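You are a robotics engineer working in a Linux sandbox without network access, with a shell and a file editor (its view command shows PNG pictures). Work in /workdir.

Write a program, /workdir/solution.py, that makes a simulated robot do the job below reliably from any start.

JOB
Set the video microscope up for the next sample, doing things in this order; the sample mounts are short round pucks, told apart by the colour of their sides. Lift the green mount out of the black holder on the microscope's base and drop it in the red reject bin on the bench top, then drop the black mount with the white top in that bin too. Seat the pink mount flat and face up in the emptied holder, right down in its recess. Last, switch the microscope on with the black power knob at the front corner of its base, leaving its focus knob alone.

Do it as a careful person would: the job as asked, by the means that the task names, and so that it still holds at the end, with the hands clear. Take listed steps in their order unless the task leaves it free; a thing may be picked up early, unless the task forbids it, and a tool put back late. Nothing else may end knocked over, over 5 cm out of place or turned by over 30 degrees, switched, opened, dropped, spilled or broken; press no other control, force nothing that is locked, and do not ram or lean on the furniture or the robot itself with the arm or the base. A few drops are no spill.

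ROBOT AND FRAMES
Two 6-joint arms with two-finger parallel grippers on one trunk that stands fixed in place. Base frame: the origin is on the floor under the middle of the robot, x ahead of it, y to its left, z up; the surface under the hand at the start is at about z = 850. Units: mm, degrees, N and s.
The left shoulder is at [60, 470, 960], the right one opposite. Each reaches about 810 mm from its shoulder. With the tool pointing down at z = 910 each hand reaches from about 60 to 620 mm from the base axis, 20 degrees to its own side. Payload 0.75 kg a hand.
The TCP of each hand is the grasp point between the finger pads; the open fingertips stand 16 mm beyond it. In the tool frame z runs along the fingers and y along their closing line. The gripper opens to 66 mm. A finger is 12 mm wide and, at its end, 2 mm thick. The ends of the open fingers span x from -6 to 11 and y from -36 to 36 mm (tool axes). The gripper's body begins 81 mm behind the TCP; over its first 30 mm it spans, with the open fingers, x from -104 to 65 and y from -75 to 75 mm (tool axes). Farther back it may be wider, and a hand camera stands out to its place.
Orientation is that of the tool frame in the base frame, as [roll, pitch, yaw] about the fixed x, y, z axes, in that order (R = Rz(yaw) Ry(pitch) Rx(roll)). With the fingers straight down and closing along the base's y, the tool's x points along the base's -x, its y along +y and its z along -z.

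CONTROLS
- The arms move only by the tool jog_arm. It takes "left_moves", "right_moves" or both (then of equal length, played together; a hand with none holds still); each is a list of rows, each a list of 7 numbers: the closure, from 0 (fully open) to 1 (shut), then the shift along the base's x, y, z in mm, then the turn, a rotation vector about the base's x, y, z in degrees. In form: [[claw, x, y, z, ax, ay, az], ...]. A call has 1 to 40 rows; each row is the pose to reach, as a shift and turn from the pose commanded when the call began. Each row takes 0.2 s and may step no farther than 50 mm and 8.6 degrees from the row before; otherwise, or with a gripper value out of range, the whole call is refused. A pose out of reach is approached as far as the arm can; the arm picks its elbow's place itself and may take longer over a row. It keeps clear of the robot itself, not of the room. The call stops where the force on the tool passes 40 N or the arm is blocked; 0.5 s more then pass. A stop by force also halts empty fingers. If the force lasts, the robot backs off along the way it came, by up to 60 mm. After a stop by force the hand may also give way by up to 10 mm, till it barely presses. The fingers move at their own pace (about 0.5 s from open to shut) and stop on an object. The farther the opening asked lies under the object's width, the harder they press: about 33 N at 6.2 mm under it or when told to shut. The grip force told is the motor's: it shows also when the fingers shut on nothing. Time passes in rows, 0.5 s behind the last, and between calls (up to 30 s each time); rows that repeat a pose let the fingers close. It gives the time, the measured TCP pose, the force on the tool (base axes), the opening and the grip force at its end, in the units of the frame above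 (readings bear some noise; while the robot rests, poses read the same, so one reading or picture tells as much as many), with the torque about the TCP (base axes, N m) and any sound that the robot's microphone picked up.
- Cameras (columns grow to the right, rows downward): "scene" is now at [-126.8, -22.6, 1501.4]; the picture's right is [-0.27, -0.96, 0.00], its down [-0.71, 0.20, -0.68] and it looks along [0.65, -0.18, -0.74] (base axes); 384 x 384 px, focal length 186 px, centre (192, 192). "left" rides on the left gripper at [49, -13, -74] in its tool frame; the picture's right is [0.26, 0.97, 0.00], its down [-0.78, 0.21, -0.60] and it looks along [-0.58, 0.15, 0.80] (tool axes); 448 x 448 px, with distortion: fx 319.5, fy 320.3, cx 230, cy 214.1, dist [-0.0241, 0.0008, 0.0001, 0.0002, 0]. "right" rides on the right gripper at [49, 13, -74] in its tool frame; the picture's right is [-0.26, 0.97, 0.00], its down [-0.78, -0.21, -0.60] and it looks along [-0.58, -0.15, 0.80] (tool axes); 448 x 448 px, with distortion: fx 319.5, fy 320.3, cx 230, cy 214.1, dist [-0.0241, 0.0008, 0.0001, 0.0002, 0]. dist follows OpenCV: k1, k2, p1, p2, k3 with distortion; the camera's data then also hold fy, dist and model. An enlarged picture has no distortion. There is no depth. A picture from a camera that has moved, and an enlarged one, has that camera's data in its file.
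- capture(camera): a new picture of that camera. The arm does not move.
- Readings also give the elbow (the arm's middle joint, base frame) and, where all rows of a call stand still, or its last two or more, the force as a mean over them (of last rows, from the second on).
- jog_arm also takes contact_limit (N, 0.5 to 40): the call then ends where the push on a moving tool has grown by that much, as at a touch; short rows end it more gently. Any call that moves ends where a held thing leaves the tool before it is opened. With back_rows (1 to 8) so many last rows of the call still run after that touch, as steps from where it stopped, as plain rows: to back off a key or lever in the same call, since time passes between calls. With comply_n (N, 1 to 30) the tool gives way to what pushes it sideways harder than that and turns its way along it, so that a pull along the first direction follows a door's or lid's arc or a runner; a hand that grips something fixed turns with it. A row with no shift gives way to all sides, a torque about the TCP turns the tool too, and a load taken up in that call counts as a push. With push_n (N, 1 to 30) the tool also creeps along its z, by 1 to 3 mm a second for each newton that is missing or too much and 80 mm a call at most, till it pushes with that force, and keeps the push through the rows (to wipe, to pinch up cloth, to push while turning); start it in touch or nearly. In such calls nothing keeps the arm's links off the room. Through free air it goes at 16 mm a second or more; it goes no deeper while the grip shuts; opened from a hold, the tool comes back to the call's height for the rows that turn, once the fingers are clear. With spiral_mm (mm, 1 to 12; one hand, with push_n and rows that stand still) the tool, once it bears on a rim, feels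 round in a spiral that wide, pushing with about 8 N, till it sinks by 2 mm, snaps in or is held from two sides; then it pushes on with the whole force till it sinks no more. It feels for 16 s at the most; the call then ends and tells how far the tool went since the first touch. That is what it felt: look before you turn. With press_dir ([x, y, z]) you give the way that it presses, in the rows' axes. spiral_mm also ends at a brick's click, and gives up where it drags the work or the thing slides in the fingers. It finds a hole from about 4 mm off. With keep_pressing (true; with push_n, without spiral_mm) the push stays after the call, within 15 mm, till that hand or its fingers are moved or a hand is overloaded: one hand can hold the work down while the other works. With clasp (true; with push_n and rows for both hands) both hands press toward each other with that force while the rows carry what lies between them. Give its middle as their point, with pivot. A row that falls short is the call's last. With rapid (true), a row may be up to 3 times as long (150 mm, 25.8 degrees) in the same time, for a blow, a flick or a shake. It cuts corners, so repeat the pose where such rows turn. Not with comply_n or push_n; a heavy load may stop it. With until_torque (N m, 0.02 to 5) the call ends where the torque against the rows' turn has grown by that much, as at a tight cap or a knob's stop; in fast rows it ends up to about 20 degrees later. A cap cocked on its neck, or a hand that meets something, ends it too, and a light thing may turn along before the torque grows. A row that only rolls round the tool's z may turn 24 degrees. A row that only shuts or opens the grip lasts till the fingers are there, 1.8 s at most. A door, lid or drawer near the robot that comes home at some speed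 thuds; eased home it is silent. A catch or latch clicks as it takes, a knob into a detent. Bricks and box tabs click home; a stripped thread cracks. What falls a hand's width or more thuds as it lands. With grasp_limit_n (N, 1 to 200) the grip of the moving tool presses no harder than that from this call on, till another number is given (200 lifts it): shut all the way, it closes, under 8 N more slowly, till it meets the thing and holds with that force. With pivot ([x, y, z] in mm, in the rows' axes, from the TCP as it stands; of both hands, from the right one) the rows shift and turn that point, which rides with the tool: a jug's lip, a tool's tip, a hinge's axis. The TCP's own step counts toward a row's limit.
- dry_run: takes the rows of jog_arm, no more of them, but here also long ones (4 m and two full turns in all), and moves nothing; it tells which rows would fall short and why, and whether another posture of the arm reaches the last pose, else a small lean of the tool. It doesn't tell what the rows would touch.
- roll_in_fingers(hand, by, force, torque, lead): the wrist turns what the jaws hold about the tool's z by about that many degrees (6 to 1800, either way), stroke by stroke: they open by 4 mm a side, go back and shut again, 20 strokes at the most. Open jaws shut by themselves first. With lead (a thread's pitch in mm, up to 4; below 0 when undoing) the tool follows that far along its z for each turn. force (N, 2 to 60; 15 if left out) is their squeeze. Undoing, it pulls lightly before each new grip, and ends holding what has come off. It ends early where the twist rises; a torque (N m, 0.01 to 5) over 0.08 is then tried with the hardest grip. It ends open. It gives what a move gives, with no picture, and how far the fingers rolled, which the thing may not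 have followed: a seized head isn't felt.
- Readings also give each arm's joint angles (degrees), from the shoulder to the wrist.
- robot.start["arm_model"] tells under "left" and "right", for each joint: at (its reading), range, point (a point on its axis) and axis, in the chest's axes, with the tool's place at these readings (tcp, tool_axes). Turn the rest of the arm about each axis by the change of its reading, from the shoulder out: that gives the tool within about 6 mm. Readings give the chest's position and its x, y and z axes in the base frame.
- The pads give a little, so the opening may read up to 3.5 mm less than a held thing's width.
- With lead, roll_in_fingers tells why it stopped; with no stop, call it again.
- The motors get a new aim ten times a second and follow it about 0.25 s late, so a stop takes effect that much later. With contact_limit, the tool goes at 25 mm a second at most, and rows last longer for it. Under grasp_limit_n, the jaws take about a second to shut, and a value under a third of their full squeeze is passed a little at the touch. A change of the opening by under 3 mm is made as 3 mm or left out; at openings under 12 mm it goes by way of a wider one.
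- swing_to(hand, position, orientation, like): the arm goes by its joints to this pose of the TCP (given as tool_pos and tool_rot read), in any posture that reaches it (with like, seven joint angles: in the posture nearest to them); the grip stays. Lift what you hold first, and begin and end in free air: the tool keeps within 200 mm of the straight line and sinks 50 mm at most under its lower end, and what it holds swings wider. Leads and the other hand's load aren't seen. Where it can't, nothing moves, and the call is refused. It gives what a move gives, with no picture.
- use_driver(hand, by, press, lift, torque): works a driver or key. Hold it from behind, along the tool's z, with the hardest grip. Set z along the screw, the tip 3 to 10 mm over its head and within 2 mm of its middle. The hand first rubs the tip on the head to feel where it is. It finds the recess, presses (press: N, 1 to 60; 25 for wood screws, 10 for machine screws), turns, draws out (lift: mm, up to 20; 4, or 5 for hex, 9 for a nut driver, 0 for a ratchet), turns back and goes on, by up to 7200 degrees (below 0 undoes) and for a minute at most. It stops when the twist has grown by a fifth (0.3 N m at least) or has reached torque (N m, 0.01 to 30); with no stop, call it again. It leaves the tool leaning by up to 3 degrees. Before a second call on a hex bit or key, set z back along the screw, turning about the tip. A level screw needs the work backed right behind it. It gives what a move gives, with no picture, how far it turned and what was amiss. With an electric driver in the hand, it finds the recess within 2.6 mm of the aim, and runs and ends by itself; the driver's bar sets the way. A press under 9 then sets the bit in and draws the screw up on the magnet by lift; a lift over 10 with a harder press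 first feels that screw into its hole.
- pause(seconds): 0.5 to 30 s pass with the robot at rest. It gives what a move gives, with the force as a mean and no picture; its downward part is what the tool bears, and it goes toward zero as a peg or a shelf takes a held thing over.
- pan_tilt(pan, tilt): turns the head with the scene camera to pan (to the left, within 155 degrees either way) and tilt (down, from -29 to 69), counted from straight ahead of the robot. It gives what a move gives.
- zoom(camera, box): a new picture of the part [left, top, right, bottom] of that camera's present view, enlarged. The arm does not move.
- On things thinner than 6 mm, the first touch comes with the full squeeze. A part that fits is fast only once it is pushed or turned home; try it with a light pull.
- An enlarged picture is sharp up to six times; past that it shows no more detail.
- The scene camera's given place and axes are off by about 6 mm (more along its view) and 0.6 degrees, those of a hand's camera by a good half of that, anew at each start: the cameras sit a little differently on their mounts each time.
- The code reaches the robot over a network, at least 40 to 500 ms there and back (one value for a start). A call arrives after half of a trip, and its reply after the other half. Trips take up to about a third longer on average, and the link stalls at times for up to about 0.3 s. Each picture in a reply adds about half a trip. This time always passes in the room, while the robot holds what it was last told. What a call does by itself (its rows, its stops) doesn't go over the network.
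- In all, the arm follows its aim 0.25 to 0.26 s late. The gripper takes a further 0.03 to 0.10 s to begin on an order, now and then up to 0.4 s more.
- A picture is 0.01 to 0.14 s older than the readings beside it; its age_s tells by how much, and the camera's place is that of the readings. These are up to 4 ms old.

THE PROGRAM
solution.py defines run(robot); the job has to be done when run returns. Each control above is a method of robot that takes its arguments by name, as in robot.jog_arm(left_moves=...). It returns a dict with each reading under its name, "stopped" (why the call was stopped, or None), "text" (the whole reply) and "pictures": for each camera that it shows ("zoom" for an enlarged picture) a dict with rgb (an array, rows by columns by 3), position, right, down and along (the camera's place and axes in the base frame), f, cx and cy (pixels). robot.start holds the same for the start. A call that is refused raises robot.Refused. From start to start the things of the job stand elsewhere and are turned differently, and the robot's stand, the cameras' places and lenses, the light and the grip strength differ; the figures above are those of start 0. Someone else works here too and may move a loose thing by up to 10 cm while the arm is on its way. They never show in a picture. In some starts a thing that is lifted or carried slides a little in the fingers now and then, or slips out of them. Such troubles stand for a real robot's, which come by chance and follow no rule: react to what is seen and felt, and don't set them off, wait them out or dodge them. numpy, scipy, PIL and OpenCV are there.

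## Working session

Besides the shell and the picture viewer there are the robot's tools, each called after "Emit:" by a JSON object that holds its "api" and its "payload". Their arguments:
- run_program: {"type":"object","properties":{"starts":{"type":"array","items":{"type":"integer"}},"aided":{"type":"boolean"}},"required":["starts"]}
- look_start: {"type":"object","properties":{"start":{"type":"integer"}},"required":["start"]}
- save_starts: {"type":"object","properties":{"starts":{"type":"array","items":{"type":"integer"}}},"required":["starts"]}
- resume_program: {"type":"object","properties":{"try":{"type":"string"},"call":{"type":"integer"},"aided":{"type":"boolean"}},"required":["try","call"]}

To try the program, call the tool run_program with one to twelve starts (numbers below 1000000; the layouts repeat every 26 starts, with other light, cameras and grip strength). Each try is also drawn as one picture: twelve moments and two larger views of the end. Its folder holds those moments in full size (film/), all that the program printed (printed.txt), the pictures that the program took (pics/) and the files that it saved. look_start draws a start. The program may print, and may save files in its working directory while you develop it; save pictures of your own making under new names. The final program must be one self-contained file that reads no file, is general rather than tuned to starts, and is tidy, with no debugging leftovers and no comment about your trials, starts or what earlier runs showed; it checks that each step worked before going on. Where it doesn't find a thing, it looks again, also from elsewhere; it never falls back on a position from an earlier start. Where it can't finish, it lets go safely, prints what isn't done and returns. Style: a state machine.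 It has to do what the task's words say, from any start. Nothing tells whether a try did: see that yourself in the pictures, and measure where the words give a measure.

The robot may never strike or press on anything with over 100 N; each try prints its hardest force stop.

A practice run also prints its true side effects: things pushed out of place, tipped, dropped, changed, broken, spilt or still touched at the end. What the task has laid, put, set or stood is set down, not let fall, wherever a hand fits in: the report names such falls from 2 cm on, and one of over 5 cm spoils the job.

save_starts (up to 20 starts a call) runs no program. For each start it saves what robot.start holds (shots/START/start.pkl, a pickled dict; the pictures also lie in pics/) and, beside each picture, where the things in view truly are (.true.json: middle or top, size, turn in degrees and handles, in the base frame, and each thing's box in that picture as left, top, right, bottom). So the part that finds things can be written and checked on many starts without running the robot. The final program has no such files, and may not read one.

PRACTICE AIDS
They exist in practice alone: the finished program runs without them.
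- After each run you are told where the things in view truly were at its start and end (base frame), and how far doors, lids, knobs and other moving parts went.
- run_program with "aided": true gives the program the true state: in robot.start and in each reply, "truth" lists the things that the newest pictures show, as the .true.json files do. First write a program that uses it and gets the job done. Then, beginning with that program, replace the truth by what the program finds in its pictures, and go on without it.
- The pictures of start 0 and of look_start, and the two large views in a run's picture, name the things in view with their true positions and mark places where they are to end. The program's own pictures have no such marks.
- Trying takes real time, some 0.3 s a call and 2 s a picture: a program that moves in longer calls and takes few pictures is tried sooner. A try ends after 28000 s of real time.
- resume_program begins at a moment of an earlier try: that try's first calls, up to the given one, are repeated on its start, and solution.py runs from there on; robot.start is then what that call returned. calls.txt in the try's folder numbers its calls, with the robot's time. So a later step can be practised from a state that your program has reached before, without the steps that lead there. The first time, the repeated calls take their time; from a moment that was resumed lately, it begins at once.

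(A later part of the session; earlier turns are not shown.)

```bash
cd /workdir/dev; cat src/50_bench.py
```

```text
# ------------------------------------------------------------------------------------------
# The bench: where its things are, as the cameras show them
# ------------------------------------------------------------------------------------------

HEAD_POSES = ((0, 45), (-30, 45), (30, 45), (0, 28))
TILES = ((-170, 130), (-190, -130), (-130, -390))      # from the holder; they cover the work area
SEARCH_SPOTS = ((-260, -80), (-240, -330), (-100, -340), (-260, 130), (-130, -100), (-130, 120))
TIPPED_PENALTY = 0.08       # in doubt, a mount is taken to stand face up


class Bench:
    def __init__(self, robot, arms):
        self.robot, self.arms = robot, arms
        self.scope = self.knob = self.bin = self.neighbours = None
        self.mounts = {}                # those that are known to stand free, by colour
        self.pile = []                  # where mounts lie in the bin, in its frame
        self.overview = None
        self.scene_fix = np.eye(4)      # how the scene camera truly sits

    def bodies(self, but=None):
        found = (self.scope, self.knob, self.bin, *self.mounts.values())
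        return [body for body in found if body is not None and body is not but]

    def spot(self, x, y, z=0.0):
        return apply(self.scope.at, (x, y, z))

    def in_bin(self, point, margin=0.0):
        return self.bin is not None and within(self.bin.local(point), BIN_XS, BIN_YS, margin)

    def in_holder(self, point):
        return norm(self.scope.local(point)[:2]) < RECESS_HALF

    def is_open(self, point):
        """Whether the point is in the work area, where a hand can get."""
        local = self.scope.local(point)
        return within(local, (BENCH_FRONT, 130), (-620, 400)) and all(
            solid.distance(local[None])[0] > 0 for solid in self.neighbours.solids)

    def levels(self, point):
        """The heights on which a mount may rest there."""
        local, heights = self.scope.local(point), []
        if norm(local[:2]) < 32:
            heights.append(RECESS_FLOOR if norm(local[:2]) < 8 else HOLDER_TOP)
        elif within(local, BASE_XS, BASE_YS, 3):
            heights.append(BASE_TOP)
        if not within(local, BASE_XS, BASE_YS, 8):
            heights.append(3.0 if self.in_bin(point) else 0.0)
        return BENCH_Z + np.array(heights)

    # The scene camera

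    def turn_head(self, pan, tilt):
        self.robot.pan_tilt(pan=pan, tilt=tilt)
        self.robot.pause(seconds=0.5)
        self.overview = View(self.robot.capture(camera="scene")["pictures"]["scene"])

    def zoom(self, pixel, half):
        half = min(max(half, 32), self.overview.size.min() / 2)
        u, v = np.clip(pixel, half, self.overview.size - half)
        area = [float(edge) for edge in (u - half, v - half, u + half, v + half)]
        view = View(self.robot.zoom(camera="scene", box=area)["pictures"]["zoom"])
        view.at = view.at @ self.scene_fix
        view.riders = [Body(arm.solids(), inverse(view.at)) for arm in self.arms]
        return view

    def scene_view(self, point, radius):
        return self.zoom(self.overview.project(point), radius * self.overview.scale(point))

    def find_microscope(self):
        """Finds the microscope by the green mount in its holder, and sets the scene camera by it."""
        for head in HEAD_POSES:
            self.turn_head(*head)
            wide = self.zoom(self.overview.size / 2, 0.7 * self.overview.focal[0])
            for patch in wide.patches("green", 9)[:3]:
                place = wide.on_level(patch.mean(axis=0), BENCH_Z + RECESS_FLOOR + MOUNT_HEIGHT / 2)
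                if place is not None and self.fit_microscope(self.scene_view(place + (0, -60, 50), 230), place):
                    return True
        return False

    def fit_microscope(self, view, near):
        green, given = Mount("green", pose(near)), view.at
        for patch in view.patches("green", 20)[:1]:
            view.centre_on(green, [], patch)
        for yaw in (0, 8, -8, 16, -16, 24, -24, 32, -32):
            view.at = given
            scope = Body(microscope_solids(), pose((*green.place[:2], BENCH_Z), rot_z(yaw)))
            free = {scope: spread(20, 20, 0, 0, 0, 3), view: spread(6, 6, 8, 0.6, 0.6, 0.6)}
            if view.fit([scope], [green], free, (16, 12, 8, 5, 3, 2)).share > 0.6:
                self.scope, self.scene_fix = scope, inverse(given) @ view.at
                self.neighbours = Body(neighbour_solids(), scope.at)
                self.knob = Body(knob_solids(np.eye(4), "power"), scope.at @ pose(POWER_KNOB, rot_z(KNOB_OFF)))
                self.notice_knob(view)
                self.notice_mount(view, "green")
                return True
        return False

    def scan(self, colours):
        """Looks over the whole work area for the bin and the mounts of those colours."""
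        for colour in colours:
            self.mounts.pop(colour, None)
        views = [self.scene_view(self.spot(x, y), 240) for x, y in TILES]
        for view in reversed(views):
            if self.notice_bin(view):
                break
        for colour in colours:
            score, mount = self.search(views, colour)
            if score > 0.5:
                self.mounts[colour] = mount

    def is_bare(self, view, point, radius):
        """Whether the picture shows nothing but light bench top around the point."""
        ring = np.vstack([cylinder(r, (0,), sides=16) for r in np.linspace(5, radius, 5)]) + point
        colours = view.colours_at(view.project(ring)[None])[0]
        plain = (colours.min(axis=1) > 0.5) & (np.ptp(colours, axis=1) < 0.13)
        return bool(np.mean(plain & view.shows(ring)) > 0.96)

    # Finding things in any picture

    def notice_knob(self, view):
        """Measures how the power knob is turned; None if the picture does not tell."""
        best, angle = 0.55, None
        for guess in np.arange(-90, 90, 22.5):
            knob = Body(self.knob.solids, self.scope.at @ pose(POWER_KNOB, rot_z(guess)))
            view.fit([knob], self.bodies(self.knob), {knob: spread(1.5, 1.5, 0.5, 0, 0, 12)}, (6, 3, 2))
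            score, sight = view.likeness(knob, self.bodies(self.knob))
            if score > best and sight > 0.6:
                best, angle = score, (knob.yaw - self.scope.yaw + 90) % 180 - 90
        if angle is not None:
            self.knob.at = self.scope.at @ pose(POWER_KNOB, rot_z(angle))
        return angle

    def notice_bin(self, view):
        """Finds the bin where it was, or else by its red patch; False if the picture does not show it."""
        others = [body for body in self.bodies(self.bin) if not self.in_bin(body.place)]
        solids = self.bin.solids if self.bin else bin_solids()

        def settled(body):
            reach = np.clip(12 * view.scale(body.place), 8, 20)
            match = view.fit([body], others, {body: spread(15, 15, 2, 0, 0, 8)}, (reach, reach / 2, 4, 3))
            body.at = pose((*body.place[:2], BENCH_Z), rot_z(body.yaw))
            score, sight = view.likeness(body, others)
            return score * (sight > 0.3) * (view.shows(body.corners).mean() > 0.6), body

        found = [settled(Body(solids, self.bin.at))] if self.bin else []
        if not found or found[0][0] < 0.85:
            patches = view.patches("red", 300)
            place = view.on_level(np.vstack(patches).mean(axis=0), BENCH_Z + 50) if patches else None
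            if place is not None:
                guesses = [Body(solids, pose(place - 50 * UP, rot_z(yaw))) for yaw in range(0, 360, 15)]
                for guess in guesses:
                    view.centre_on(guess, others, np.vstack(patches))
                guesses.sort(key=lambda guess: -view.likeness(guess, others)[0])
                found += [settled(guess) for guess in guesses[:5]]
        score, body = max(found, key=lambda pair: pair[0], default=(0, None))
        if score > 0.78:
            self.bin = body
        return score > 0.78

    def settle(self, view, mount, loose=False):
        """Fits a guessed mount to the picture and tells how well it is then shown."""
        others = self.bodies(self.mounts.get(mount.colour))
        lean = 12 if loose else 0
        free = {mount: spread(8, 8, 3 if loose else 0.5, lean, lean, 0 if abs(mount.axis[2]) > 0.99 else 15)}
        reach = np.clip(6 * view.scale(mount.place), 4, 16)
        match = view.fit([mount], others, free, (reach, reach / 2, 2))
        score, sight = view.likeness(mount, others)
        if mount.colour == "black":     # much else is black, so its outline has to match as well
            score *= min(1.0, match.share / 0.55)
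        return score * min(1.0, sight / 0.45)

    def search(self, views, colour):
        """The best showing of that mount anywhere in the pictures: (score, mount)."""
        lying = [rot_z(yaw) @ rot_y(90) for yaw in range(0, 360 if colour in TWO_TONED else 180, 30)]
        others, best = self.bodies(self.mounts.get(colour)), (0.0, None)
        for family, penalty in (([np.eye(3)], 0.0), ([rot_y(180)] + lying, TIPPED_PENALTY)):
            samples = [Mount(colour, pose(axes=axes)) for axes in family]
            guesses = [(view.likeness(guess, others)[0], view, guess) for view in views
                       for patch, sample in product(view.patches(colour, 12)[:14], samples)
                       for guess in self.guesses(view, sample, patch, others)]
            for _, view, guess in sorted(guesses, key=lambda entry: -entry[0])[:4]:
                best = max(best, (self.settle(view, guess) - penalty, guess), key=lambda found: found[0])
            if best[0] > 0.78 or colour == "blue":
                break
        return best

    def guesses(self, view, sample, patch, others):
        """Mounts turned like the sample that would rest on something and show as that patch."""
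        found = []
        for level in BENCH_Z + np.array([0.0, BASE_TOP, RECESS_FLOOR]):
            place = view.on_level(patch.mean(axis=0), level + sample.depth)
            if place is None or not self.is_open(place):
                continue
            if not 0.08 < len(patch) / (view.scale(place) ** 2 * 4 * MOUNT_RADIUS ** 2) < 1.8:
                continue
            knobs = [self.knob.place, self.spot(*FOCUS_KNOB), self.spot(*CAPTURE_BUTTON)]
            if min(norm(np.cross(knob + 8 * UP - view.place, view.ray(patch.mean(axis=0)))) for knob in knobs) < 12:
                continue
            mount = sample.posed(pose(place, sample.at[:3, :3]))
            view.centre_on(mount, others, patch)
            if not (self.is_open(mount.place) and view.shows(mount.place, 12 * view.scale(mount.place))):
                continue
            for height in self.levels(mount.place):
                if abs(height - level) < 4:
                    found.append(mount.posed(pose((*mount.place[:2], height + mount.depth), mount.at[:3, :3])))
        return found

    def notice_mount(self, view, colour):
        """Finds the mount where it was, or else anywhere in the picture; None if it is not shown."""
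        found = []
        if colour in self.mounts:
            mount = self.mounts[colour].posed(self.mounts[colour].at)
            found.append((self.settle(view, mount) - TIPPED_PENALTY * (mount.axis[2] < 0.9), mount))
        if not found or found[0][0] < 0.75 or mount.axis[2] < 0.9:
            found.append(self.search([view], colour))
        score, mount = max(found, key=lambda pair: pair[0])
        if score < 0.55:
            return None
        self.mounts[colour] = mount
        self.notice_face(view, mount)
        return mount

    def notice_face(self, view, mount):
        """Turns a mount of one colour end for end if the specimen shows that its face is the other end."""
        toward = view.place - mount.place
        slant = mount.axis @ toward / norm(toward)
        end = np.sign(slant) * MOUNT_HEIGHT / 2
        points = apply(mount.at, np.vstack([cylinder(r, (end,), sides=12) for r in (1.5, 3.5)]))
        if mount.colour == "pink" and abs(slant) > 0.3 and view.visible(points, self.bodies(mount)).all():
            plain = has_colour("pink", view.colours_at(view.project(points)[None])).mean() > 0.85
            if plain == (slant > 0):
                mount.at = mount.at @ pose(axes=rot_y(180))

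    # The hand cameras

    def look(self, arm):
        """A picture of the hand camera. What it shows of the microscope corrects the arm's pose."""
        view = arm.take_view()
        if arm.held:
            self.notice_held(arm, view)
        believed, doubt = view.at, arm.camera_doubt()
        for searching in (False, True):
            begin_at = view.turned_onto(self.scope) if searching else None
            match = view.fit([self.scope, self.knob], self.bodies(), {view: doubt}, (12, 8, 5, 3, 2), begin_at)
            view.anchored = match.share > 0.6 and match.hits > 40 and match.surprise < 7
            if view.anchored:
                arm.learn(view.at, match.doubts[view])
                break
            view.at = believed
            if match.expected < 80:
                break
        return view

    def notice_held(self, arm, view):
        """Measures how the mount lies in the fingers: much as before, unless it is seen to have slid."""
        axes = arm.at[:3, :3]
        frame = np.kron(np.eye(2), axes)
        found = []
        for shift in (None, (0, 0, 0), (6, 0, 3), (0, 0, 8), (-5, 0, 0), (10, 0, 8)):
            doubt = spread(6, 0.7, 6, 1, 14, 1) if shift else spread(1.5, 0.7, 1.5, 0.4, 0.4, 0.4)
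            mount = arm.held.posed(shifted(arm.at @ arm.held.at, axes @ (shift or (0, 0, 0))))
            match = view.fit([mount], [], {mount: frame @ doubt @ frame.T}, (18, 12, 6, 3, 2)[not shift:])
            found.append((0.7 * view.likeness(mount, [])[0] + 0.3 * match.share - 0.07 * bool(shift), mount))
            if found[-1][0] > 0.86:
                break
        view.held_score, mount = max(found, key=lambda pair: pair[0])
        if view.held_score > 0.55:
            arm.held = mount.posed(inverse(arm.at) @ mount.at)
        view.riders.append(arm.held.posed(inverse(arm.camera) @ arm.held.at))

    def bin_floor(self, step=2):
        """A grid of points over the inside of the bin, about as high as the mounts that lie there."""
        return apply(self.bin.at, box(np.arange(-97, 84, step), np.arange(-63, 64, step), (16,)))

    def notice_in_bin(self, view):
        """Whether the picture shows a mount in the bin where none lay before."""
        points = self.bin_floor()
        seen = view.visible(points, [self.bin], 2.0)
        colours = view.colours_at(view.project(points)[None])[0]
        foreign = (colours[:, 0] < 1.25 * colours[:, 1] + 0.04) & (colours[:, 1] > 0.07)
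        light = np.float32(colours[:, 0] * (seen & ~foreign)).reshape(-1, 64)
        around = cv2.morphologyEx(light, cv2.MORPH_CLOSE, np.ones((25, 25), np.uint8)).ravel()
        covered = seen & (foreign | (colours[:, 0] < 0.4 * around))
        local = self.bin.local(points)
        for place in self.pile:
            covered &= np.linalg.norm(local - place, axis=1) > 36
        if 45 < covered.sum() < 900:
            self.pile.append(np.median(local[covered], axis=0))
            return True
        return False

    def is_seated(self, view, colour):
        mount = self.notice_mount(view, colour)
        if not (mount and view.anchored and self.in_holder(mount.place)):
            return False
        score = self.settle(view, mount, loose=True)
        sunk = self.scope.local(mount.place) - (0, 0, RECESS_FLOOR + MOUNT_HEIGHT / 2)
        highest = sunk[2] + MOUNT_RADIUS * norm(mount.axis[:2])     # of its lower rim, over the recess floor
        return score > 0.6 and mount.axis[2] > 0 and highest < 3.2 and np.abs(sunk[:2]).max() < 6

    def look_for(self, arm, colour, around=False):
        """Finds the mount with the hand camera; that it rests on its support corrects the arm's pose.
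        With around, the other things in the picture are found anew, too."""
        view = self.look(arm)
        if around:
            self.notice_bin(view)
            for other in [c for c, mount in self.mounts.items() if c != colour and view.visible(mount.place[None], [])[0]]:
                self.notice_mount(view, other)
        mount = self.notice_mount(view, colour)
        if mount and abs(mount.axis[2]) > 0.99:
            seen = mount.posed(mount.at)
            free = {view: arm.camera_doubt(), seen: spread(8, 8, 0.5, 0.3, 0.3, 0)}
            match = view.fit([seen], self.bodies(mount), free, (4, 3, 2))
            if match.share > 0.5 and match.surprise < 6:
                arm.learn(view.at, match.doubts[view])
                mount.at = pose(seen.place, mount.at[:3, :3])
        return mount
```

```bash
cd /workdir/dev; cat src/30_vision.py; cat dbg.py; cat build.sh; cat t26.py; cat v.py
```

```text
# ------------------------------------------------------------------------------------------
# Seeing: colour tests, and fitting the outlines of solids to a picture
# ------------------------------------------------------------------------------------------

def has_colour(colour, rgb, loosely=False):
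    """Tests white-balanced pixels (the bench is about 1) for a colour; loosely allows for gloss and shade."""
    r, g, b = rgb[..., 0], rgb[..., 1], rgb[..., 2]
    most, least = np.maximum(np.maximum(r, g), b), np.minimum(np.minimum(r, g), b)
    if colour == "black":
        return (most < (0.56 if loosely else 0.33)) & (most - least < 0.07 + 0.02 * loosely)
    if colour == "white":
        return (least > (0.5 if loosely else 0.72)) & (most - least < 0.14)
    if colour == "green":
        return (g > 1.15 * r + 0.015) & (g > 1.06 * b + 0.01) if loosely else (g > 1.35 * r + 0.03) & (g > 1.15 * b + 0.02)
    if colour == "pink":
        if loosely:
            return (r > 1.1 * g + 0.02) & (b > g + 0.07 * (r - g)) & (b < r) & (r > 0.12)
        return (r > 1.17 * g + 0.02) & (b > g + 0.12 * (r - g) + 0.008) & (b < r) & (r > 0.2)
    if colour == "red":
        return (r > (1.25 if loosely else 1.5) * g + 0.04) & (np.abs(g - b) < 0.12 * (r - g) + 0.015) & (r > 0.13)
    if colour == "blue":
        return (b > (1.3 if loosely else 1.7) * r + 0.05) & (b > (1.3 if loosely else 1.6) * g + 0.03)
    raise ValueError(colour)


class View(Body):
    """A picture with its camera; at is the camera's pose (right, down, along)."""

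    def __init__(self, picture):
        axes = np.column_stack([picture["right"], picture["down"], picture["along"]])
        super().__init__([], pose(picture["position"], Rotation.from_matrix(axes).as_matrix()))
        self.focal = np.array([picture["f"], picture.get("fy", picture["f"])], float)
        self.centre = np.array([picture["cx"], picture["cy"]], float) - 0.5
        self.dist = np.array(picture.get("dist", np.zeros(5)), float)
        rgb = np.asarray(picture["rgb"], np.float32)
        self.size = np.array(rgb.shape[1::-1])
        sample = rgb[::3, ::3].reshape(-1, 3)
        low, high = np.percentile(sample.min(axis=1), [86, 97])
        bright = sample[(sample.min(axis=1) >= low) & (sample.min(axis=1) <= high)]
        self.rgb = rgb / np.maximum(np.median(bright, axis=0), 1)
        self.riders = []        # bodies that move with the camera, posed in its frame
        self.anchored = False   # whether its pose has been fitted to the microscope
        self.held_score = 0.0   # how well it shows the mount in the fingers

    def riding(self):
        return [Body(rider.solids, self.at @ rider.at) for rider in self.riders]

    def to_pixels(self, flat):
        k1, k2, p1, p2, k3 = self.dist
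        x, y = flat[..., 0], flat[..., 1]
        rr = np.minimum(x * x + y * y, 4.0)
        radial = 1 + rr * (k1 + rr * (k2 + rr * k3))
        bent = np.stack([x * radial + 2 * p1 * x * y + p2 * (rr + 2 * x * x),
                         y * radial + 2 * p2 * x * y + p1 * (rr + 2 * y * y)], axis=-1)
        return bent * self.focal + self.centre

    def project(self, points):
        local = self.local(points)
        return self.to_pixels(local[..., :2] / np.maximum(local[..., 2:], 1.0))

    def shows(self, points, border=0):
        pixels = self.project(points)
        return np.all((pixels >= border) & (pixels <= self.size - 1 - border), axis=-1)

    def visible(self, points, bodies, margin=0.0):
        """Which of the points are in the picture with none of the bodies, grown by margin, before them."""
        seen = self.shows(points, border=2) & (self.local(points)[:, 2] > 1)
        for body in bodies + self.riding():
            for piece in body.solids:
                seen &= piece.entry(body.local(self.place), (points - self.place) @ body.at[:3, :3], margin) >= 1
        return seen

    def ray(self, pixels):
        pixels = np.asarray(pixels, float)
        flat = (pixels - self.centre) / self.focal
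        for _ in range(4):
            flat = flat + (pixels - self.to_pixels(flat)) / self.focal
        direction = np.concatenate([flat, np.ones_like(flat[..., :1])], axis=-1) @ self.at[:3, :3].T
        return direction / np.linalg.norm(direction, axis=-1, keepdims=True)

    def on_level(self, pixel, z):
        """Where the ray through the pixel meets the height z; None if it never does."""
        direction = self.ray(pixel)
        length = (z - self.place[2]) / direction[2] if abs(direction[2]) > 1e-3 else -1
        return self.place + length * direction if length > 0 else None

    def scale(self, point):
        """Pixels per mm at that point."""
        return self.focal[0] / max(float((point - self.place) @ self.at[:3, 2]), 1.0)

    def colours_at(self, pixels):
        pixels = np.asarray(pixels, np.float32)
        return cv2.remap(self.rgb, pixels[..., 0], pixels[..., 1], cv2.INTER_LINEAR,
                         borderMode=cv2.BORDER_REPLICATE)

    def patches(self, colour, least_area):
        """The connected patches of that colour, largest first, as arrays of pixels."""
        mask = has_colour(colour, cv2.GaussianBlur(self.rgb, (0, 0), 0.8)).astype(np.uint8)
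        for rider in self.riding():
            for solid in rider.solids:
                hull = cv2.convexHull(self.project(apply(rider.at, solid.corners)).astype(np.int32))
                cv2.fillConvexPoly(mask, hull, 0)
                cv2.polylines(mask, [hull], True, 0, 8)
        mask = cv2.morphologyEx(mask, cv2.MORPH_OPEN, np.ones((3, 3), np.uint8))
        count, labels, stats, _ = cv2.connectedComponentsWithStats(mask)
        large = [i for i in range(1, count) if stats[i, cv2.CC_STAT_AREA] >= least_area]
        found = [np.argwhere(labels == i)[:, ::-1].astype(float) for i in large]
        return sorted(found, key=len, reverse=True)

    def outline(self, body, solid, bodies):
        """Points (base frame) along the visible outline of a solid, with outward picture normals."""
        corners = apply(body.at, solid.corners)
        local = self.local(corners)
        nothing = np.zeros((0, 3)), np.zeros((0, 2))
        if local[:, 2].min() < 8:
            return nothing
        flat = local[:, :2] / local[:, 2:] * self.focal[0]
        ring = cv2.convexHull(flat.astype(np.float32), returnPoints=False).ravel()
        start, end = ring, np.roll(ring, -1)
        sides = flat[end] - flat[start]
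        lengths = np.linalg.norm(sides, axis=1) + 1e-9
        ends = np.cumsum(lengths)
        gap = max(np.clip(ends[-1] / 60, 2.5, 6.0), ends[-1] / 500)
        along = np.arange(gap / 2, ends[-1], gap)
        side = np.searchsorted(ends, along)
        part = 1 - (ends[side] - along) / lengths[side]
        near, far = local[start[side], 2], local[end[side], 2]
        part = part * near / (part * near + (1 - part) * far)
        points = corners[start[side]] + part[:, None] * (corners[end[side]] - corners[start[side]])
        normals = np.column_stack([sides[side, 1], -sides[side, 0]]) / lengths[side, None]
        keep = self.shows(points, border=4)
        beside = points + (normals @ self.at[:3, :2].T) * near[:, None] * 2.5 / self.focal[0]
        for other, margin in [(b, -0.3) for b in bodies] + [(b, 1.5) for b in self.riding()]:
            eye = other.local(self.place)
            rays, past = (points - self.place) @ other.at[:3, :3], (beside - self.place) @ other.at[:3, :3]
            for piece in other.solids:
                if piece is not solid and keep.any():
                    keep[keep] = piece.entry(eye, rays[keep], margin) >= 1
                    if piece.colour == solid.colour:
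                        keep[keep] = np.isinf(piece.entry(eye, past[keep]))
        return points[keep], normals[keep]

    def render(self, body, bodies):
        """A grid of pixels over the body's place in the picture: the pixels, the colour of the
        foremost solid at each, where that is the body, and where the body is, hidden or not."""
        corners = np.clip(self.project(body.corners), -self.size, 2 * self.size)
        low, high = corners.min(axis=0), corners.max(axis=0)
        grid = np.linspace(low - 0.15 * (high - low), high + 0.15 * (high - low), 44)
        pixels = np.stack(np.meshgrid(grid[:, 0], grid[:, 1]), axis=-1).reshape(-1, 2)
        rays = self.ray(pixels)
        nearest, front = np.full(len(rays), np.inf), np.full(len(rays), "", "U8")
        covered, own = np.zeros(len(rays), bool), np.zeros(len(rays), bool)
        others = [(b, 0.0) for b in bodies if b is not body] + [(b, 1.0) for b in self.riding()]
        for other, margin in [(body, 0.0)] + others:
            for piece in other.solids:
                depth = piece.entry(other.local(self.place), rays @ other.at[:3, :3], margin)
                first = depth < nearest
                nearest[first], own[first] = depth[first], other is body
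                front[first] = piece.colour or ("black" if margin else "")
                covered |= first & (other is body)
        return pixels, front, own, covered

    def likeness(self, body, bodies):
        """How well the picture shows the body where it is posed, from 1 down, and which share of
        the body is in sight."""
        pixels, front, own, covered = self.render(body, bodies)
        colours = self.colours_at(pixels[None])[0]
        inside = np.all((pixels >= 0) & (pixels <= self.size - 1), axis=1)
        main, seen = body.solids[0].colour, own & inside
        spill = (inside & ~own & (front != main) & has_colour(main, colours)).sum()
        scores = []
        for colour in set(front[seen]):
            part = seen & (front == colour)
            if colour == main or part.sum() > 0.2 * seen.sum():
                scores.append((part & has_colour(colour, colours, loosely=True)).sum()
                              / (part.sum() + spill * (colour == main)))
        return min(scores, default=0.0) * (main in front[seen]), seen.sum() / max(covered.sum(), 1)

    def centre_on(self, body, bodies, patch):
        """Slides the body on its level until its main colour lies on the patch."""
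        for _ in range(2):
            pixels, front, own, _ = self.render(body, bodies)
            shown = own & (front == body.solids[0].colour) & np.all((pixels >= 0) & (pixels < self.size), axis=1)
            if shown.any():
                pixel = self.project(body.place) + patch.mean(axis=0) - pixels[shown].mean(axis=0)
                place = self.on_level(pixel, body.place[2])
                if place is not None:
                    body.at = pose(place, body.at[:3, :3])

    def turned_onto(self, body, span=9.0):
        """The camera's pose, turned by up to span so that the body's outline fits the picture best."""
        tilts, rolls = np.linspace(-span, span, 25), np.linspace(-span, span, 7)
        turns = Rotation.from_rotvec(box(tilts, tilts, rolls), degrees=True).as_matrix()
        scores = np.zeros(len(turns))
        for solid in body.solids:
            points, normals = self.outline(body, solid, [body]) if solid.colour else ([], [])
            if len(points):
                mask = cv2.GaussianBlur(has_colour(solid.colour, self.rgb).astype(np.float32), (0, 0), 1.5)
                local = self.local(points[::2]) @ turns
                pixels = self.to_pixels(local[..., :2] / np.maximum(local[..., 2:], 1.0))
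                inner, outer = (cv2.remap(mask, (pixels + side * normals[::2]).astype(np.float32), None,
                                          cv2.INTER_NEAREST, borderMode=cv2.BORDER_REPLICATE) for side in (-3, 3))
                scores += (inner - outer).sum(axis=1) / np.sqrt(len(points))
        return self.at @ pose(axes=turns[scores.argmax()])

    def find_edges(self, points, normals, solid, reach):
        """Along each normal, the step out of the solid's colour: (found, pixels)."""
        pixels, colour = self.project(points), solid.colour
        fringe = int(2 * solid.gloss * self.scale(points.mean(axis=0)))
        offsets = np.arange(-reach - 4 - fringe / 2, reach + 4.25, 0.5)
        lines = pixels[:, None] + offsets[None, :, None] * normals[:, None]
        aside = normals[:, None, ::-1] * (1, -1)
        profile = sum(self.colours_at(lines + side * aside) for side in (-1, 0, 1)) / 3

        def at(values, step):
            return values[:, 8 + fringe + step:len(offsets) - 8 + step]

        inner, outer = (sum(at(profile, side * k) for k in (5, 6, 7)) / 3 for side in (-1, 1))
        deep = sum(at(profile, -k - fringe) for k in (5, 6, 7)) / 3
        contrast = np.linalg.norm(outer - inner, axis=2)
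        before, slope, after = (np.linalg.norm(at(profile, k + 2) - at(profile, k - 2), axis=2) for k in (-1, 0, 1))
        steps = (slope >= before) & (slope > after) & (slope > 0.4 * contrast) & (contrast > (0.1 if fringe else 0.2))
        steps &= has_colour(colour, deep, loosely=True)
        if colour == "white":
            steps &= outer.sum(axis=2) < inner.sum(axis=2)
        elif colour == "black":
            steps &= (outer.sum(axis=2) > 1.5 * deep.sum(axis=2)) & ~has_colour(colour, outer)
        else:
            steps &= ~has_colour(colour, outer)
        steps &= np.all((at(lines, 0) > 3) & (at(lines, 0) < self.size - 4), axis=2)
        offsets = at(offsets[None], 0)[0]
        merit = slope / (1 + np.square(offsets / reach)) if solid.gloss else reach + 1 - np.abs(offsets)
        chosen = np.arange(len(points)), np.where(steps, merit, -1).argmax(axis=1)
        before, slope, after = before[chosen], slope[chosen], after[chosen]
        peak = np.clip(0.25 * (after - before) / (2 * slope - before - after + 1e-6), -0.25, 0.25)
        return steps[chosen], pixels + (offsets[chosen[1]] + peak)[:, None] * normals

    def fit(self, shown, bodies, free, reaches=(10, 6, 3, 2), begin_at=None):
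        """Moves what is in free (body or view: covariance of its pose) until the coloured solids of
        the bodies in shown have their outlines on the picture's edges. bodies may hide them."""
        order = list(free)
        priors = [body.at.copy() for body in order]
        bodies = bodies + [body for body in shown if body not in bodies]
        if begin_at is not None:
            self.at = begin_at
        belief = np.zeros((6 * len(order),) * 2)
        for i, body in enumerate(order):
            belief[6 * i:6 * i + 6, 6 * i:6 * i + 6] = np.linalg.inv(free[body])
        information, tally = belief, {}
        for reach in reaches:
            edges = []
            for body in shown:
                for solid in body.solids:
                    if solid.colour:
                        points, normals = self.outline(body, solid, bodies)
                        if len(points):
                            found, pixels = self.find_edges(points, normals, solid, reach)
                            edges.append((body, solid, body.local(points[found]),
                                          normals[found], pixels[found], len(points)))
            for _ in range(4):
                information, tally = belief.copy(), {}
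                pull = belief @ np.concatenate([step_between(b.at, p) for b, p in zip(order, priors)]
                                               or [np.zeros(0)])
                for body, solid, local, normals, pixels, expected in edges:
                    points = apply(body.at, local)
                    miss = np.sum((pixels - self.project(points)) * normals, axis=1)
                    seen = self.local(points)
                    slope = np.column_stack([normals, -np.sum(normals * seen[:, :2], axis=1) / seen[:, 2]])
                    slope = (slope * self.focal[0] / seen[:, 2:]) @ self.at[:3, :3].T
                    jacobian = np.zeros((len(points), len(pull)))
                    for i, other in enumerate(order):
                        if other is body or other is self:
                            lever = np.radians(np.cross(points - other.place, slope))
                            sign = -1 if other is self else 1
                            jacobian[:, 6 * i:6 * i + 6] = sign * np.hstack([slope, lever])
                    weight = 0.5 / (1 + np.square(miss / (0.4 * reach))) ** 2
                    information += jacobian.T @ (jacobian * weight[:, None])
                    pull += jacobian.T @ (weight * miss)
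                    close = np.abs(miss) < 1.0 + 0.35 * self.scale(body.place)
                    tally[solid.name] = tally.get(solid.name, 0) + np.array([close.sum(), expected])
                step = np.linalg.solve(information, pull)
                for i, body in enumerate(order):
                    body.at = nudged(body.at, step[6 * i:6 * i + 6])
        remaining = np.linalg.inv(information)
        steps = np.concatenate([step_between(b.at, p) for b, p in zip(order, priors)])
        return Match(tally, np.sqrt(steps @ belief @ steps),
                     {body: remaining[6 * i:6 * i + 6, 6 * i:6 * i + 6] for i, body in enumerate(order)})


class Match:
    """What a fit found: by name, how many outline points lie on edges and how many were expected;
    how many standard deviations it moved things; and the covariances that remain."""

    def __init__(self, tally, surprise, doubts):
        self.tally, self.surprise, self.doubts = tally, surprise, doubts
        self.hits, self.expected = sum(tally.values(), np.zeros(2))
        self.share = self.hits / max(self.expected, 12)

# ---- development wrapper (not part of the final program) ----
import pickle, time, traceback
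np.set_printoptions(precision=1, suppress=True, linewidth=220)
LOG=open('log.txt','w'); NOW={'t':0,'n':0,'pic':None,'truth':None,'t0':time.time()}; REC=[]
def log(*a): print('%5.0f'%NOW['t'],*a,file=LOG,flush=True)
_print=print
class Spy:
    def __init__(s,r): s._r=r; s.start=r.start; s.Refused=r.Refused
    def __getattr__(s,n):
        f=getattr(s._r,n)
        def g(**k):
            NOW['n']+=1
            r=f(**k); NOW['t']=r.get('t',NOW['t']); NOW['r']=r if 't' in r else NOW.get('r')
            if r.get('truth'): NOW['truth']=r['truth']
            if r.get('stopped'): log('  STOP',n,r['stopped'])
            snd=[l for l in r.get('text','').split('\n') if 'sound' in l.lower() or 'heard' in l.lower()]
            if snd: log('  SOUND',snd)
            return r
        return g
def wrap(cls,name,after,before=None):
    f=getattr(cls,name)
    def g(self,*a,**k):
        pre=before(self,*a,**k) if before else None
        r=f(self,*a,**k); after(self,r,pre,*a,**k); return r
    setattr(cls,name,g)
def ax(at): return 'az%.0f t%.0f'%(bearing(np.cross(at[:3,1],UP)),angle_between(at[:3,2],-UP))
def md(m): return 'None' if m is None else '%s %s z%.3f'%(m.colour,m.place,m.axis[2])
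for st in State:
    if st is not State.END:
        wrap(Job,st.name.lower(),lambda s,r,p:None,lambda s,st=st:(log('==',st.name,'call',NOW['n'],'step',s.step,'real %.0f'%(time.time()-NOW['t0'])),SNAP(s,st)))
def SNAP(job,st):
    if st in (State.PICK,): log('   route',job.route.arm.side,job.route.goal,'c%.1f'%job.route.cost,ax(job.route.at),job.route.opening,job.route.at[:3,3])
    keep=lambda o:{k:v for k,v in o.__dict__.items() if k not in ('robot','arms','bench','planner','overview','route','hand_shapes','first_view')}
    try:
        route=job.route and {k:(v.side if k=='arm' else v) for k,v in job.route.__dict__.items()}
        flat=lambda b:b and (getattr(b,'colour',None),b.at)
        B=job.bench
        SNAPS.append(dict(state=st.name,call=NOW['n'],job=keep(job),route=route,arms=[{**keep(a),'held':flat(a.held)} for a in job.arms],
            bench=dict(scope=flat(B.scope),knob=flat(B.knob),bin=flat(B.bin),mounts={c:flat(m) for c,m in B.mounts.items()},fix=B.scene_fix)))
        pickle.dump(SNAPS,open('snaps.pkl','wb'))
    except Exception as e: log('snap',e)
SNAPS=[]
def after_follow(s,r,pre,path,*a,**k):
    e=step_between(s.true_pose(path[-1]),s.at); R=NOW['r']
    log('  mv',s.side[0],'%.0fmm'%norm(pre[:3,3]-s.at[:3,3]),'->',s.at[:3,3],ax(s.at),'err',e[:3],'dq',np.round(s.joints-path[-1],2).tolist(),'F',np.round(R[s.side+'_contact_force']).astype(int).tolist(),'w%.1f'%s.opening)
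wrap(Arm,'follow',after_follow,lambda s,*a,**k:s.at)
wrap(Arm,'set_opening',lambda s,r,p,o:log('  open',s.side[0],o,'->',s.opening))
def after_look(s,v,pre,arm):
    log('  look#%d'%NOW['n'],arm.side[0],'anch',v.anchored,'corr',step_between(pre,arm.at),('held %.2f %s tilt %.1f'%(v.held_score,arm.held.place,angle_between((arm.at@arm.held.at)[:3,2],UP))+' at %s'%s.scope.local((arm.at@arm.held.at)[:3,3])) if arm.held else '')
    REC.append(dict(n=NOW['n'],at=v.at,camera=arm.camera,opening=arm.opening,held=arm.held and (arm.held.colour,arm.held.at),scope=s.scope.at,knob=s.knob.at,bin=s.bin and s.bin.at,mounts={c:m.at for c,m in s.mounts.items()},truth=NOW['truth'],joints=arm.joints,side=arm.side))
    pickle.dump(REC,open('looks.pkl','wb'))
wrap(Bench,'look',after_look,lambda s,arm:arm.at)
wrap(Bench,'notice_mount',lambda s,r,p,v,c:log('   mount#%d'%NOW['n'],c,md(r)))
wrap(Bench,'notice_bin',lambda s,r,p,v:r and log('   bin#%d'%NOW['n'],s.bin.place,'%.0f'%s.bin.yaw))
wrap(Bench,'notice_knob',lambda s,r,p,v:log('   knob#%d'%NOW['n'],r))
wrap(Bench,'scan',lambda s,r,p,c:log('   scan scope',s.scope.place,[md(m) for m in s.mounts.values()]))
wrap(Bench,'notice_in_bin',lambda s,r,p,v:log('   inbin#%d'%NOW['n'],r))
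wrap(Bench,'is_seated',lambda s,r,p,v,c:log('   seated#%d'%NOW['n'],r,c in s.mounts and (s.scope.local(s.mounts[c].place),'%.1f'%angle_between(s.mounts[c].axis,UP))))
def print(*a,**k):
    _print(*a,**k)
    if 'file' not in k: log('PRINT',*a)
def run(robot):
    global MOST_TROUBLES
    MOST_TROUBLES=3
    job=Job(Spy(robot))
    try: job.run()
    except Exception:
        log(traceback.format_exc()); _print(traceback.format_exc()[-900:])
    log('end calls',NOW['n'],'real %.0f'%(time.time()-NOW['t0']),[a.slack.round(2).tolist() for a in job.arms])
#!/bin/bash
cd /workdir/dev
python3 - "$@" <<'P'
import glob,sys
parts=[open(f).read().strip('\n') for f in sorted(glob.glob('src/[0-9]*.py'))]
text=parts[0]+'\n\n'+'\n\n\n'.join(parts[1:])+'\n'
for a in sys.argv[1:]: text+='\n\n'+open(a+'.py').read()
open('/workdir/solution.py','w').write(text)
compile(text,'solution.py','exec')
P
# planner tests on the state of real runs (snaps)
exec(open('/workdir/dev/v.py').read())
import time
def restore(run,k):
    d=glob.glob(f'/workdir/runs/{run}*')[0]; S=pickle.load(open(d+'/snaps.pkl','rb')); s=[x for x in S if x['state']==k][0] if isinstance(k,str) else S[k]
    class R: start=pickle.load(open(f'/workdir/shots/{int(d.split("start")[-1])%26}/start.pkl','rb'))
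    arms=[Arm(R,h) for h in ('left','right')]
    for a,x in zip(arms,s['arms']):
        a.__dict__.update(x); a.held=x['held'] and Mount(*x['held'])
    b=s['bench']; B=bench_of(dict(scope=b['scope'][1],knob=b['knob'][1],bin=b['bin'] and b['bin'][1],mounts={c:m[1] for c,m in b['mounts'].items()})); B.arms=arms
    return B,arms,Planner(B,arms),s
if __name__=='__main__':
  for d in sorted(glob.glob('/workdir/runs/01[23]_*')):
    run=d.split('/')[-1]; B,arms,P,s=restore(run,'CHECK_BIN'); un=B.bin_floor(12); N=len(un); out=run
    for _ in range(3):
        t=time.time(); o=cheapest(P.bin_viewpoint(a,un) for a in arms)
        un=un[~o.arm.posed_view(o.arm.first_view,o.at).visible(un,[B.bin],3.)]; out+=' | %s c%.0f left %d%% %.1fs'%(o.arm.side[0],o.cost,100*len(un)/N,time.time()-t)
        if len(un)<12: break
    o=cheapest(P.knob_turn(a) for a in arms)
    print(out,'| knob',o and '%s c%.1f gap%.0f tilt%.0f'%(o.arm.side[0],o.cost,o.gap,angle_between(o.at[:3,2],-UP)),o and [o.arm.joints_for(o.poses[k])[3:].round() for k in (0,-1)])
import sys, pickle, json, glob
sys.path.insert(0,'/workdir/dev')
for f in sorted(glob.glob('/workdir/dev/src/[1-9]*.py')): exec(compile(open(f).read(),f,'exec'))
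from montage import montage
np.set_printoptions(precision=1,suppress=True,linewidth=200)
def loadpic(f):
    j=json.load(open(f[:-4]+'.json')); j={k:(np.array(v) if isinstance(v,list) else v) for k,v in j.items()}
    j['rgb']=cv2.imread(f)[:,:,::-1].copy(); return j
def draw(v,bodies,s=2,edges=True,wire=False,gamma=0.8):
    im=cv2.resize((np.clip(v.rgb[:,:,::-1]*.85,0,1)**gamma*255).astype(np.uint8),None,fx=s,fy=s,interpolation=cv2.INTER_CUBIC)
    P=lambda u:tuple(np.round((np.clip(u,-3000,3000)+.5)*s-.5).astype(int).tolist())
    for b in bodies:
        for so in b.solids:
            pts,n=v.outline(b,so,[] if wire else bodies)
            if not len(pts): continue
            ok=np.zeros(len(pts),bool)
            if edges and so.colour:
                f,px=v.find_edges(pts,n,so,2); ok=f&(np.linalg.norm(px-v.project(pts),axis=1)<1.5)
            for u,o in zip(v.project(pts),ok): cv2.circle(im,P(u),1,(0,255,0) if o else ((0,0,255) if so.colour else (255,200,0)),-1)
    return im
def bench_of(rec):
    B=Bench(None,[]); B.scope=Body(microscope_solids(),rec['scope']); B.neighbours=Body(neighbour_solids(),B.scope.at)
    B.knob=Body(knob_solids(np.eye(4),'power'),rec['knob']); B.bin=None if rec['bin'] is None else Body(bin_solids(),rec['bin'])
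    B.mounts={c:Mount(c,a) for c,a in rec['mounts'].items()}
    for m in B.mounts.values():
        if abs(m.place[2]-862.5)<.3 or abs(m.place[2]-903.5)<.3: m.at=shifted(m.at,(0,0,.5))
    return B
def looks(run):
    d=glob.glob(f'/workdir/runs/{run}*')[0]
    files=[f for f in sorted(glob.glob(d+'/pics/*.png')) if f[-8:] in ('left.png','ight.png') and '/000_' not in f]
    out={}
    for f,rec in zip(files,pickle.load(open(d+'/looks.pkl','rb'))):
        out[rec['n']]=(f,rec)
    return out
def view_of(f,rec):
    v=View(loadpic(f)); v.at=rec['at']; v.riders=[Body(finger_solids(rec['opening']),inverse(rec['camera']))]
    held=None
    if rec['held']:
        held=Mount(rec['held'][0],rec['at']@inverse(rec['camera'])@rec['held'][1])
    return v,bench_of(rec),held
def show(run,ns,cols=4,s=1.0):
    L=looks(run); ims=[]
    for n in ns:
        v,B,held=view_of(*L[n]); ims.append(draw(v,B.bodies()+[held]*bool(held),s))
    montage(ims,'/workdir/dev/m.png',cols,labels=ns)
```

```bash
cd /workdir; sed -n '/== SWITCH_ON/,$p' runs/014_start15/log.txt | sed 's/dq \[[^]]*\]//' | cut -c1-150 | head -70; for n in 8 9 10 11 12 14 16 17 18; do echo "--$n"; sed -n '/== SWITCH_ON/,$p' runs/014_start$n/log.txt | grep -E 'open . 0|knob#' | cut -c1-100; done
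```

```text
  274 == SWITCH_ON call 140 step 3 real 499
  277   open l 30.0 -> 29.9
  282   mv l 584mm -> [532.9  68.9 984.4] az42 t25 err [ 1.   2.7 -3.7]  F [-18, 16, -6] w29.9
  284   mv l 26mm -> [529.9  67.4 958.6] az41 t25 err [-2.   1.1 -4.6]  F [26, -20, 3] w29.9
  285   look#145 l anch True corr [-1.3  0.6  0.5 -0.  -0.4 -0.2] 
  288   mv l 26mm -> [530.7  66.6 933.1] az42 t26 err [-1.2  0.3 -0. ]  F [6, -5, 6] w29.9
  289   look#148 l anch True corr [-0.2  0.5 -0.8 -0.   0.1 -0.1] 
  291   mv l 7mm -> [536.1  64.5 936.6] az42 t27 err [ 4.2 -1.8  3.4]  F [-21, 18, -4] w29.9
  293   look#151 l anch True corr [ 0.1 -0.3  0.1 -0.1 -0.1 -0.1] 
  295   mv l 8mm -> [530.2  66.5 932.8] az42 t26 err [-1.7  0.3 -0.3]  F [24, -19, 1] w29.9
  296   look#154 l anch True corr [-0.8  0.7  0.1  0.  -0.  -0.1] 
  299   mv l 17mm -> [532.1  68.2 915.9] az42 t26 err [0.2 2.  2.7]  F [13, -11, 12] w30.2
  301   open l 0 -> 14.0
  301 PRINT SWITCH_ON: the fingers did not close on the power knob's bar
  301 == RECOVER call 156 step 3 real 547
  304   open l 48 -> 47.9
  306   mv l 61mm -> [512.5  86.9 967.6] az43 t26 err [-0.3  0.9  0.5]  F [21, -18, 1] w47.9
  309   open r 58.3 -> 58.3
  309 == LOOK call 161 step 3 real 559
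  311   mv l 23mm -> [511.7  86.8 991. ] az42 t26 err [-0.8 -0.1 -1.5]  F [-2, 1, -9] w47.9
  316   mv l 556mm -> [ 290.5  559.5 1183.6] az20 t0 err [ 0.5 -0.5  3.6]  F [-9, -4, -14] w47.9
  316    mount#164 pink pink [628.  -10.5 905.2] z0.996
  316 == SWITCH_ON call 164 step 3 real 569
  319   open l 30.0 -> 29.9
  325   mv l 584mm -> [532.6  66.1 986.8] az41 t26 err [ 0.7 -0.2 -1.4]  F [-25, 20, -9] w29.9
  327   mv l 28mm -> [528.4  68.2 959.2] az42 t25 err [-3.5  1.9 -4. ]  F [26, -21, 4] w29.9
  328   look#169 l anch True corr [ 0.2 -0.1 -0.1  0.  -0.1  0. ] 
  331   mv l 25mm -> [534.   66.3 934.6] az42 t26 err [2.1 0.  1.4]  F [5, -2, 7] w29.9
  332   look#172 l anch True corr [-0.8  0.2 -0.6 -0.1  0.1 -0.1] 
  334   look#174 l anch True corr [-0.4  0.2 -0.8 -0.   0.  -0. ] 
  336   look#176 l anch True corr [-0.1 -0.  -0.8  0.   0.1 -0. ] 
  339   mv l 17mm -> [531.   65.7 915.8] az42 t26 err [-0.9 -0.6  2.6]  F [5, -3, 11] w30.2
  341   open l 0 -> 14.4
  341 PRINT SWITCH_ON: the fingers did not close on the power knob's bar
  341 == RECOVER call 178 step 3 real 598
  344   open l 48 -> 47.5
  346   mv l 56mm -> [510.9  82.3 968. ] az42 t27 err [-1.1  0.3 -4.6]  F [20, -16, 1] w48.2
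  349   open r 58.3 -> 58.3
  349 == LOOK call 183 step 3 real 608
  351   mv l 30mm -> [512.8  81.3 998.4] az41 t27 err [ 1.9 -1.   5.3]  F [-2, 1, -8] w48.2
  356   mv l 559mm -> [ 290.2  559.8 1183.1] az20 t1 err [ 0.2 -0.2  3.1]  F [-9, -5, -13] w48.2
  356    mount#186 pink pink [627.9 -10.5 905.2] z0.996
  356 == SWITCH_ON call 186 step 3 real 618
  359   open l 30.0 -> 30.2
  365   mv l 587mm -> [533.5  66.2 983.6] az42 t25 err [ 1.6 -0.  -4.5]  F [-24, 21, -9] w30.2
  367   mv l 19mm -> [531.   64.9 965.1] az42 t26 err [-0.9 -1.4  2. ]  F [21, -18, 3] w30.2
  368   look#191 l anch True corr [ 0.4 -0.1 -0.4  0.1 -0.2  0.1] 
  371   mv l 34mm -> [530.3  67.5 930.5] az42 t26 err [-1.6  1.2 -2.7]  F [4, -4, 7] w30.2
  372   look#194 l anch True corr [-0.   0.1 -0.  -0.   0.1 -0.1] 
  374   mv l 1mm -> [531.4  67.3 931.1] az42 t26 err [-0.5  1.1 -2. ]  F [-22, 19, -5] w30.2
  376   look#197 l anch True corr [ 0.3 -0.1  0.6 -0.1 -0.  -0.1] 
  378   look#199 l anch True corr [ 0.1 -0.1  0.1 -0.1 -0.  -0. ] 
  380   mv l 16mm -> [533.6  65.4 916. ] az42 t26 err [ 1.7 -0.9  2.9]  F [6, -3, 9] w30.2
  382   SOUND ['heard: click']
  382   open l 0 -> 14.4
  382 PRINT SWITCH_ON: the fingers did not close on the power knob's bar
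  382 == GIVE_UP call 201 step 3 real 655
  384   open l 48 -> 47.5
  387   mv l 59mm -> [512.5  82.5 970.9] az42 t27 err [-2.1  0.6 -2.4]  F [18, -14, 0] w48.2
  388   open r 58.3 -> 58.3
  390   mv l 30mm -> [ 514.5   81.8 1000.6] az42 t27 err [ 2.  -0.7  4.7]  F [10, -8, -2] w48.2
  395   mv l 557mm -> [ 292.1  558.8 1182.4] az20 t1 err [ 2.1 -1.2  2.4]  F [-9, -5, -14] w48.2
  395 PRINT Not done: the microscope is not switched on.
  395 end calls 206 real 672 [[0.2, 1.35, 0.41, 0.33, 0.28, 0.22], [0.15, 1.47, 0.28, 0.11, 0.11, 0.1]]
--8
  356   open l 0 -> 9.2
  372    knob#223 -42.34971980484149
--9
  245   open l 0 -> 12.0
  259    knob#165 -46.706980770693846
--10
  290   open l 0 -> 10.5
  306    knob#202 None
  310    knob#204 -42.12414224784291
--11
  421   open l 0 -> 9.4
  437    knob#244 None
  442    knob#246 -48.82351136629751
--12
  312   open l 0 -> 9.9
  326    knob#197 -45.18893217033248
--14
  358   open l 0 -> 9.2
  375    knob#207 -44.03216333742189
--16
  250   open l 0 -> 10.8
  264    knob#162 -46.45755677236065
--17
  280   open l 0 -> 8.8
  296    knob#166 -45.2226360655477
--18
  243   open l 0 -> 12.3
  257    knob#164 -40.87997308065969
```

```bash
cd /workdir; for n in 8 9 10 11 12 14 15 16 17 18; do echo "--$n $(grep -E 'inbin|PRINT|bin#' runs/014_start$n/log.txt | cut -c7-60 | awk '!/ bin#/ || !s++' | tr '\n' '|')"; done; cat runs/014_start15/printed.txt | tail -20
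```

```text
--8    bin#10 [ 532.9 -222.7  850. ] 0|   inbin#110 True|   inbin#149 True|PRINT The job is done.|
--9    bin#10 [ 403. -345.  850.] 10|   inbin#65 True|   inbin#96 True|PRINT The job is done.|
--10    bin#10 [ 643.8 -147.2  850. ] 20|PRINT The green mount was let go in the bin and lies n|PRINT The black mount was let go in the bin and lies n|PRINT The job is done.|
--11    bin#10 [672.8 -94.1 850. ] 85|PRINT The green mount was let go in the bin and lies n|PRINT The black mount was let go in the bin and lies n|PRINT The job is done.|
--12    bin#10 [ 581.7 -182.9  850. ] 0|   inbin#99 True|   inbin#139 True|PRINT The job is done.|
--14    bin#10 [ 526.6 -204.2  850. ] -3|   inbin#103 True|   inbin#133 True|PRINT The job is done.|
--15    bin#10 [ 576.5 -362.3  850. ] 170|   inbin#62 True|   inbin#93 True|PRINT SWITCH_ON: the fingers did not close on the powe|PRINT SWITCH_ON: the fingers did not close on the powe|PRINT SWITCH_ON: the fingers did not close on the powe|PRINT Not done: the microscope is not switched on.|
--16    bin#10 [ 479.7 -325.6  850. ] 0|   inbin#65 True|   inbin#96 True|PRINT The job is done.|
--17    bin#10 [493.8 -51.  850. ] 81|   inbin#66 True|   inbin#102 False|   inbin#105 True|PRINT The job is done.|
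--18    bin#10 [ 505.3 -341.3  850. ] 16|   inbin#65 True|   inbin#95 True|PRINT The job is done.|
SWITCH_ON: the fingers did not close on the power knob's bar
SWITCH_ON: the fingers did not close on the power knob's bar
SWITCH_ON: the fingers did not close on the power knob's bar
Not done: the microscope is not switched on.
```

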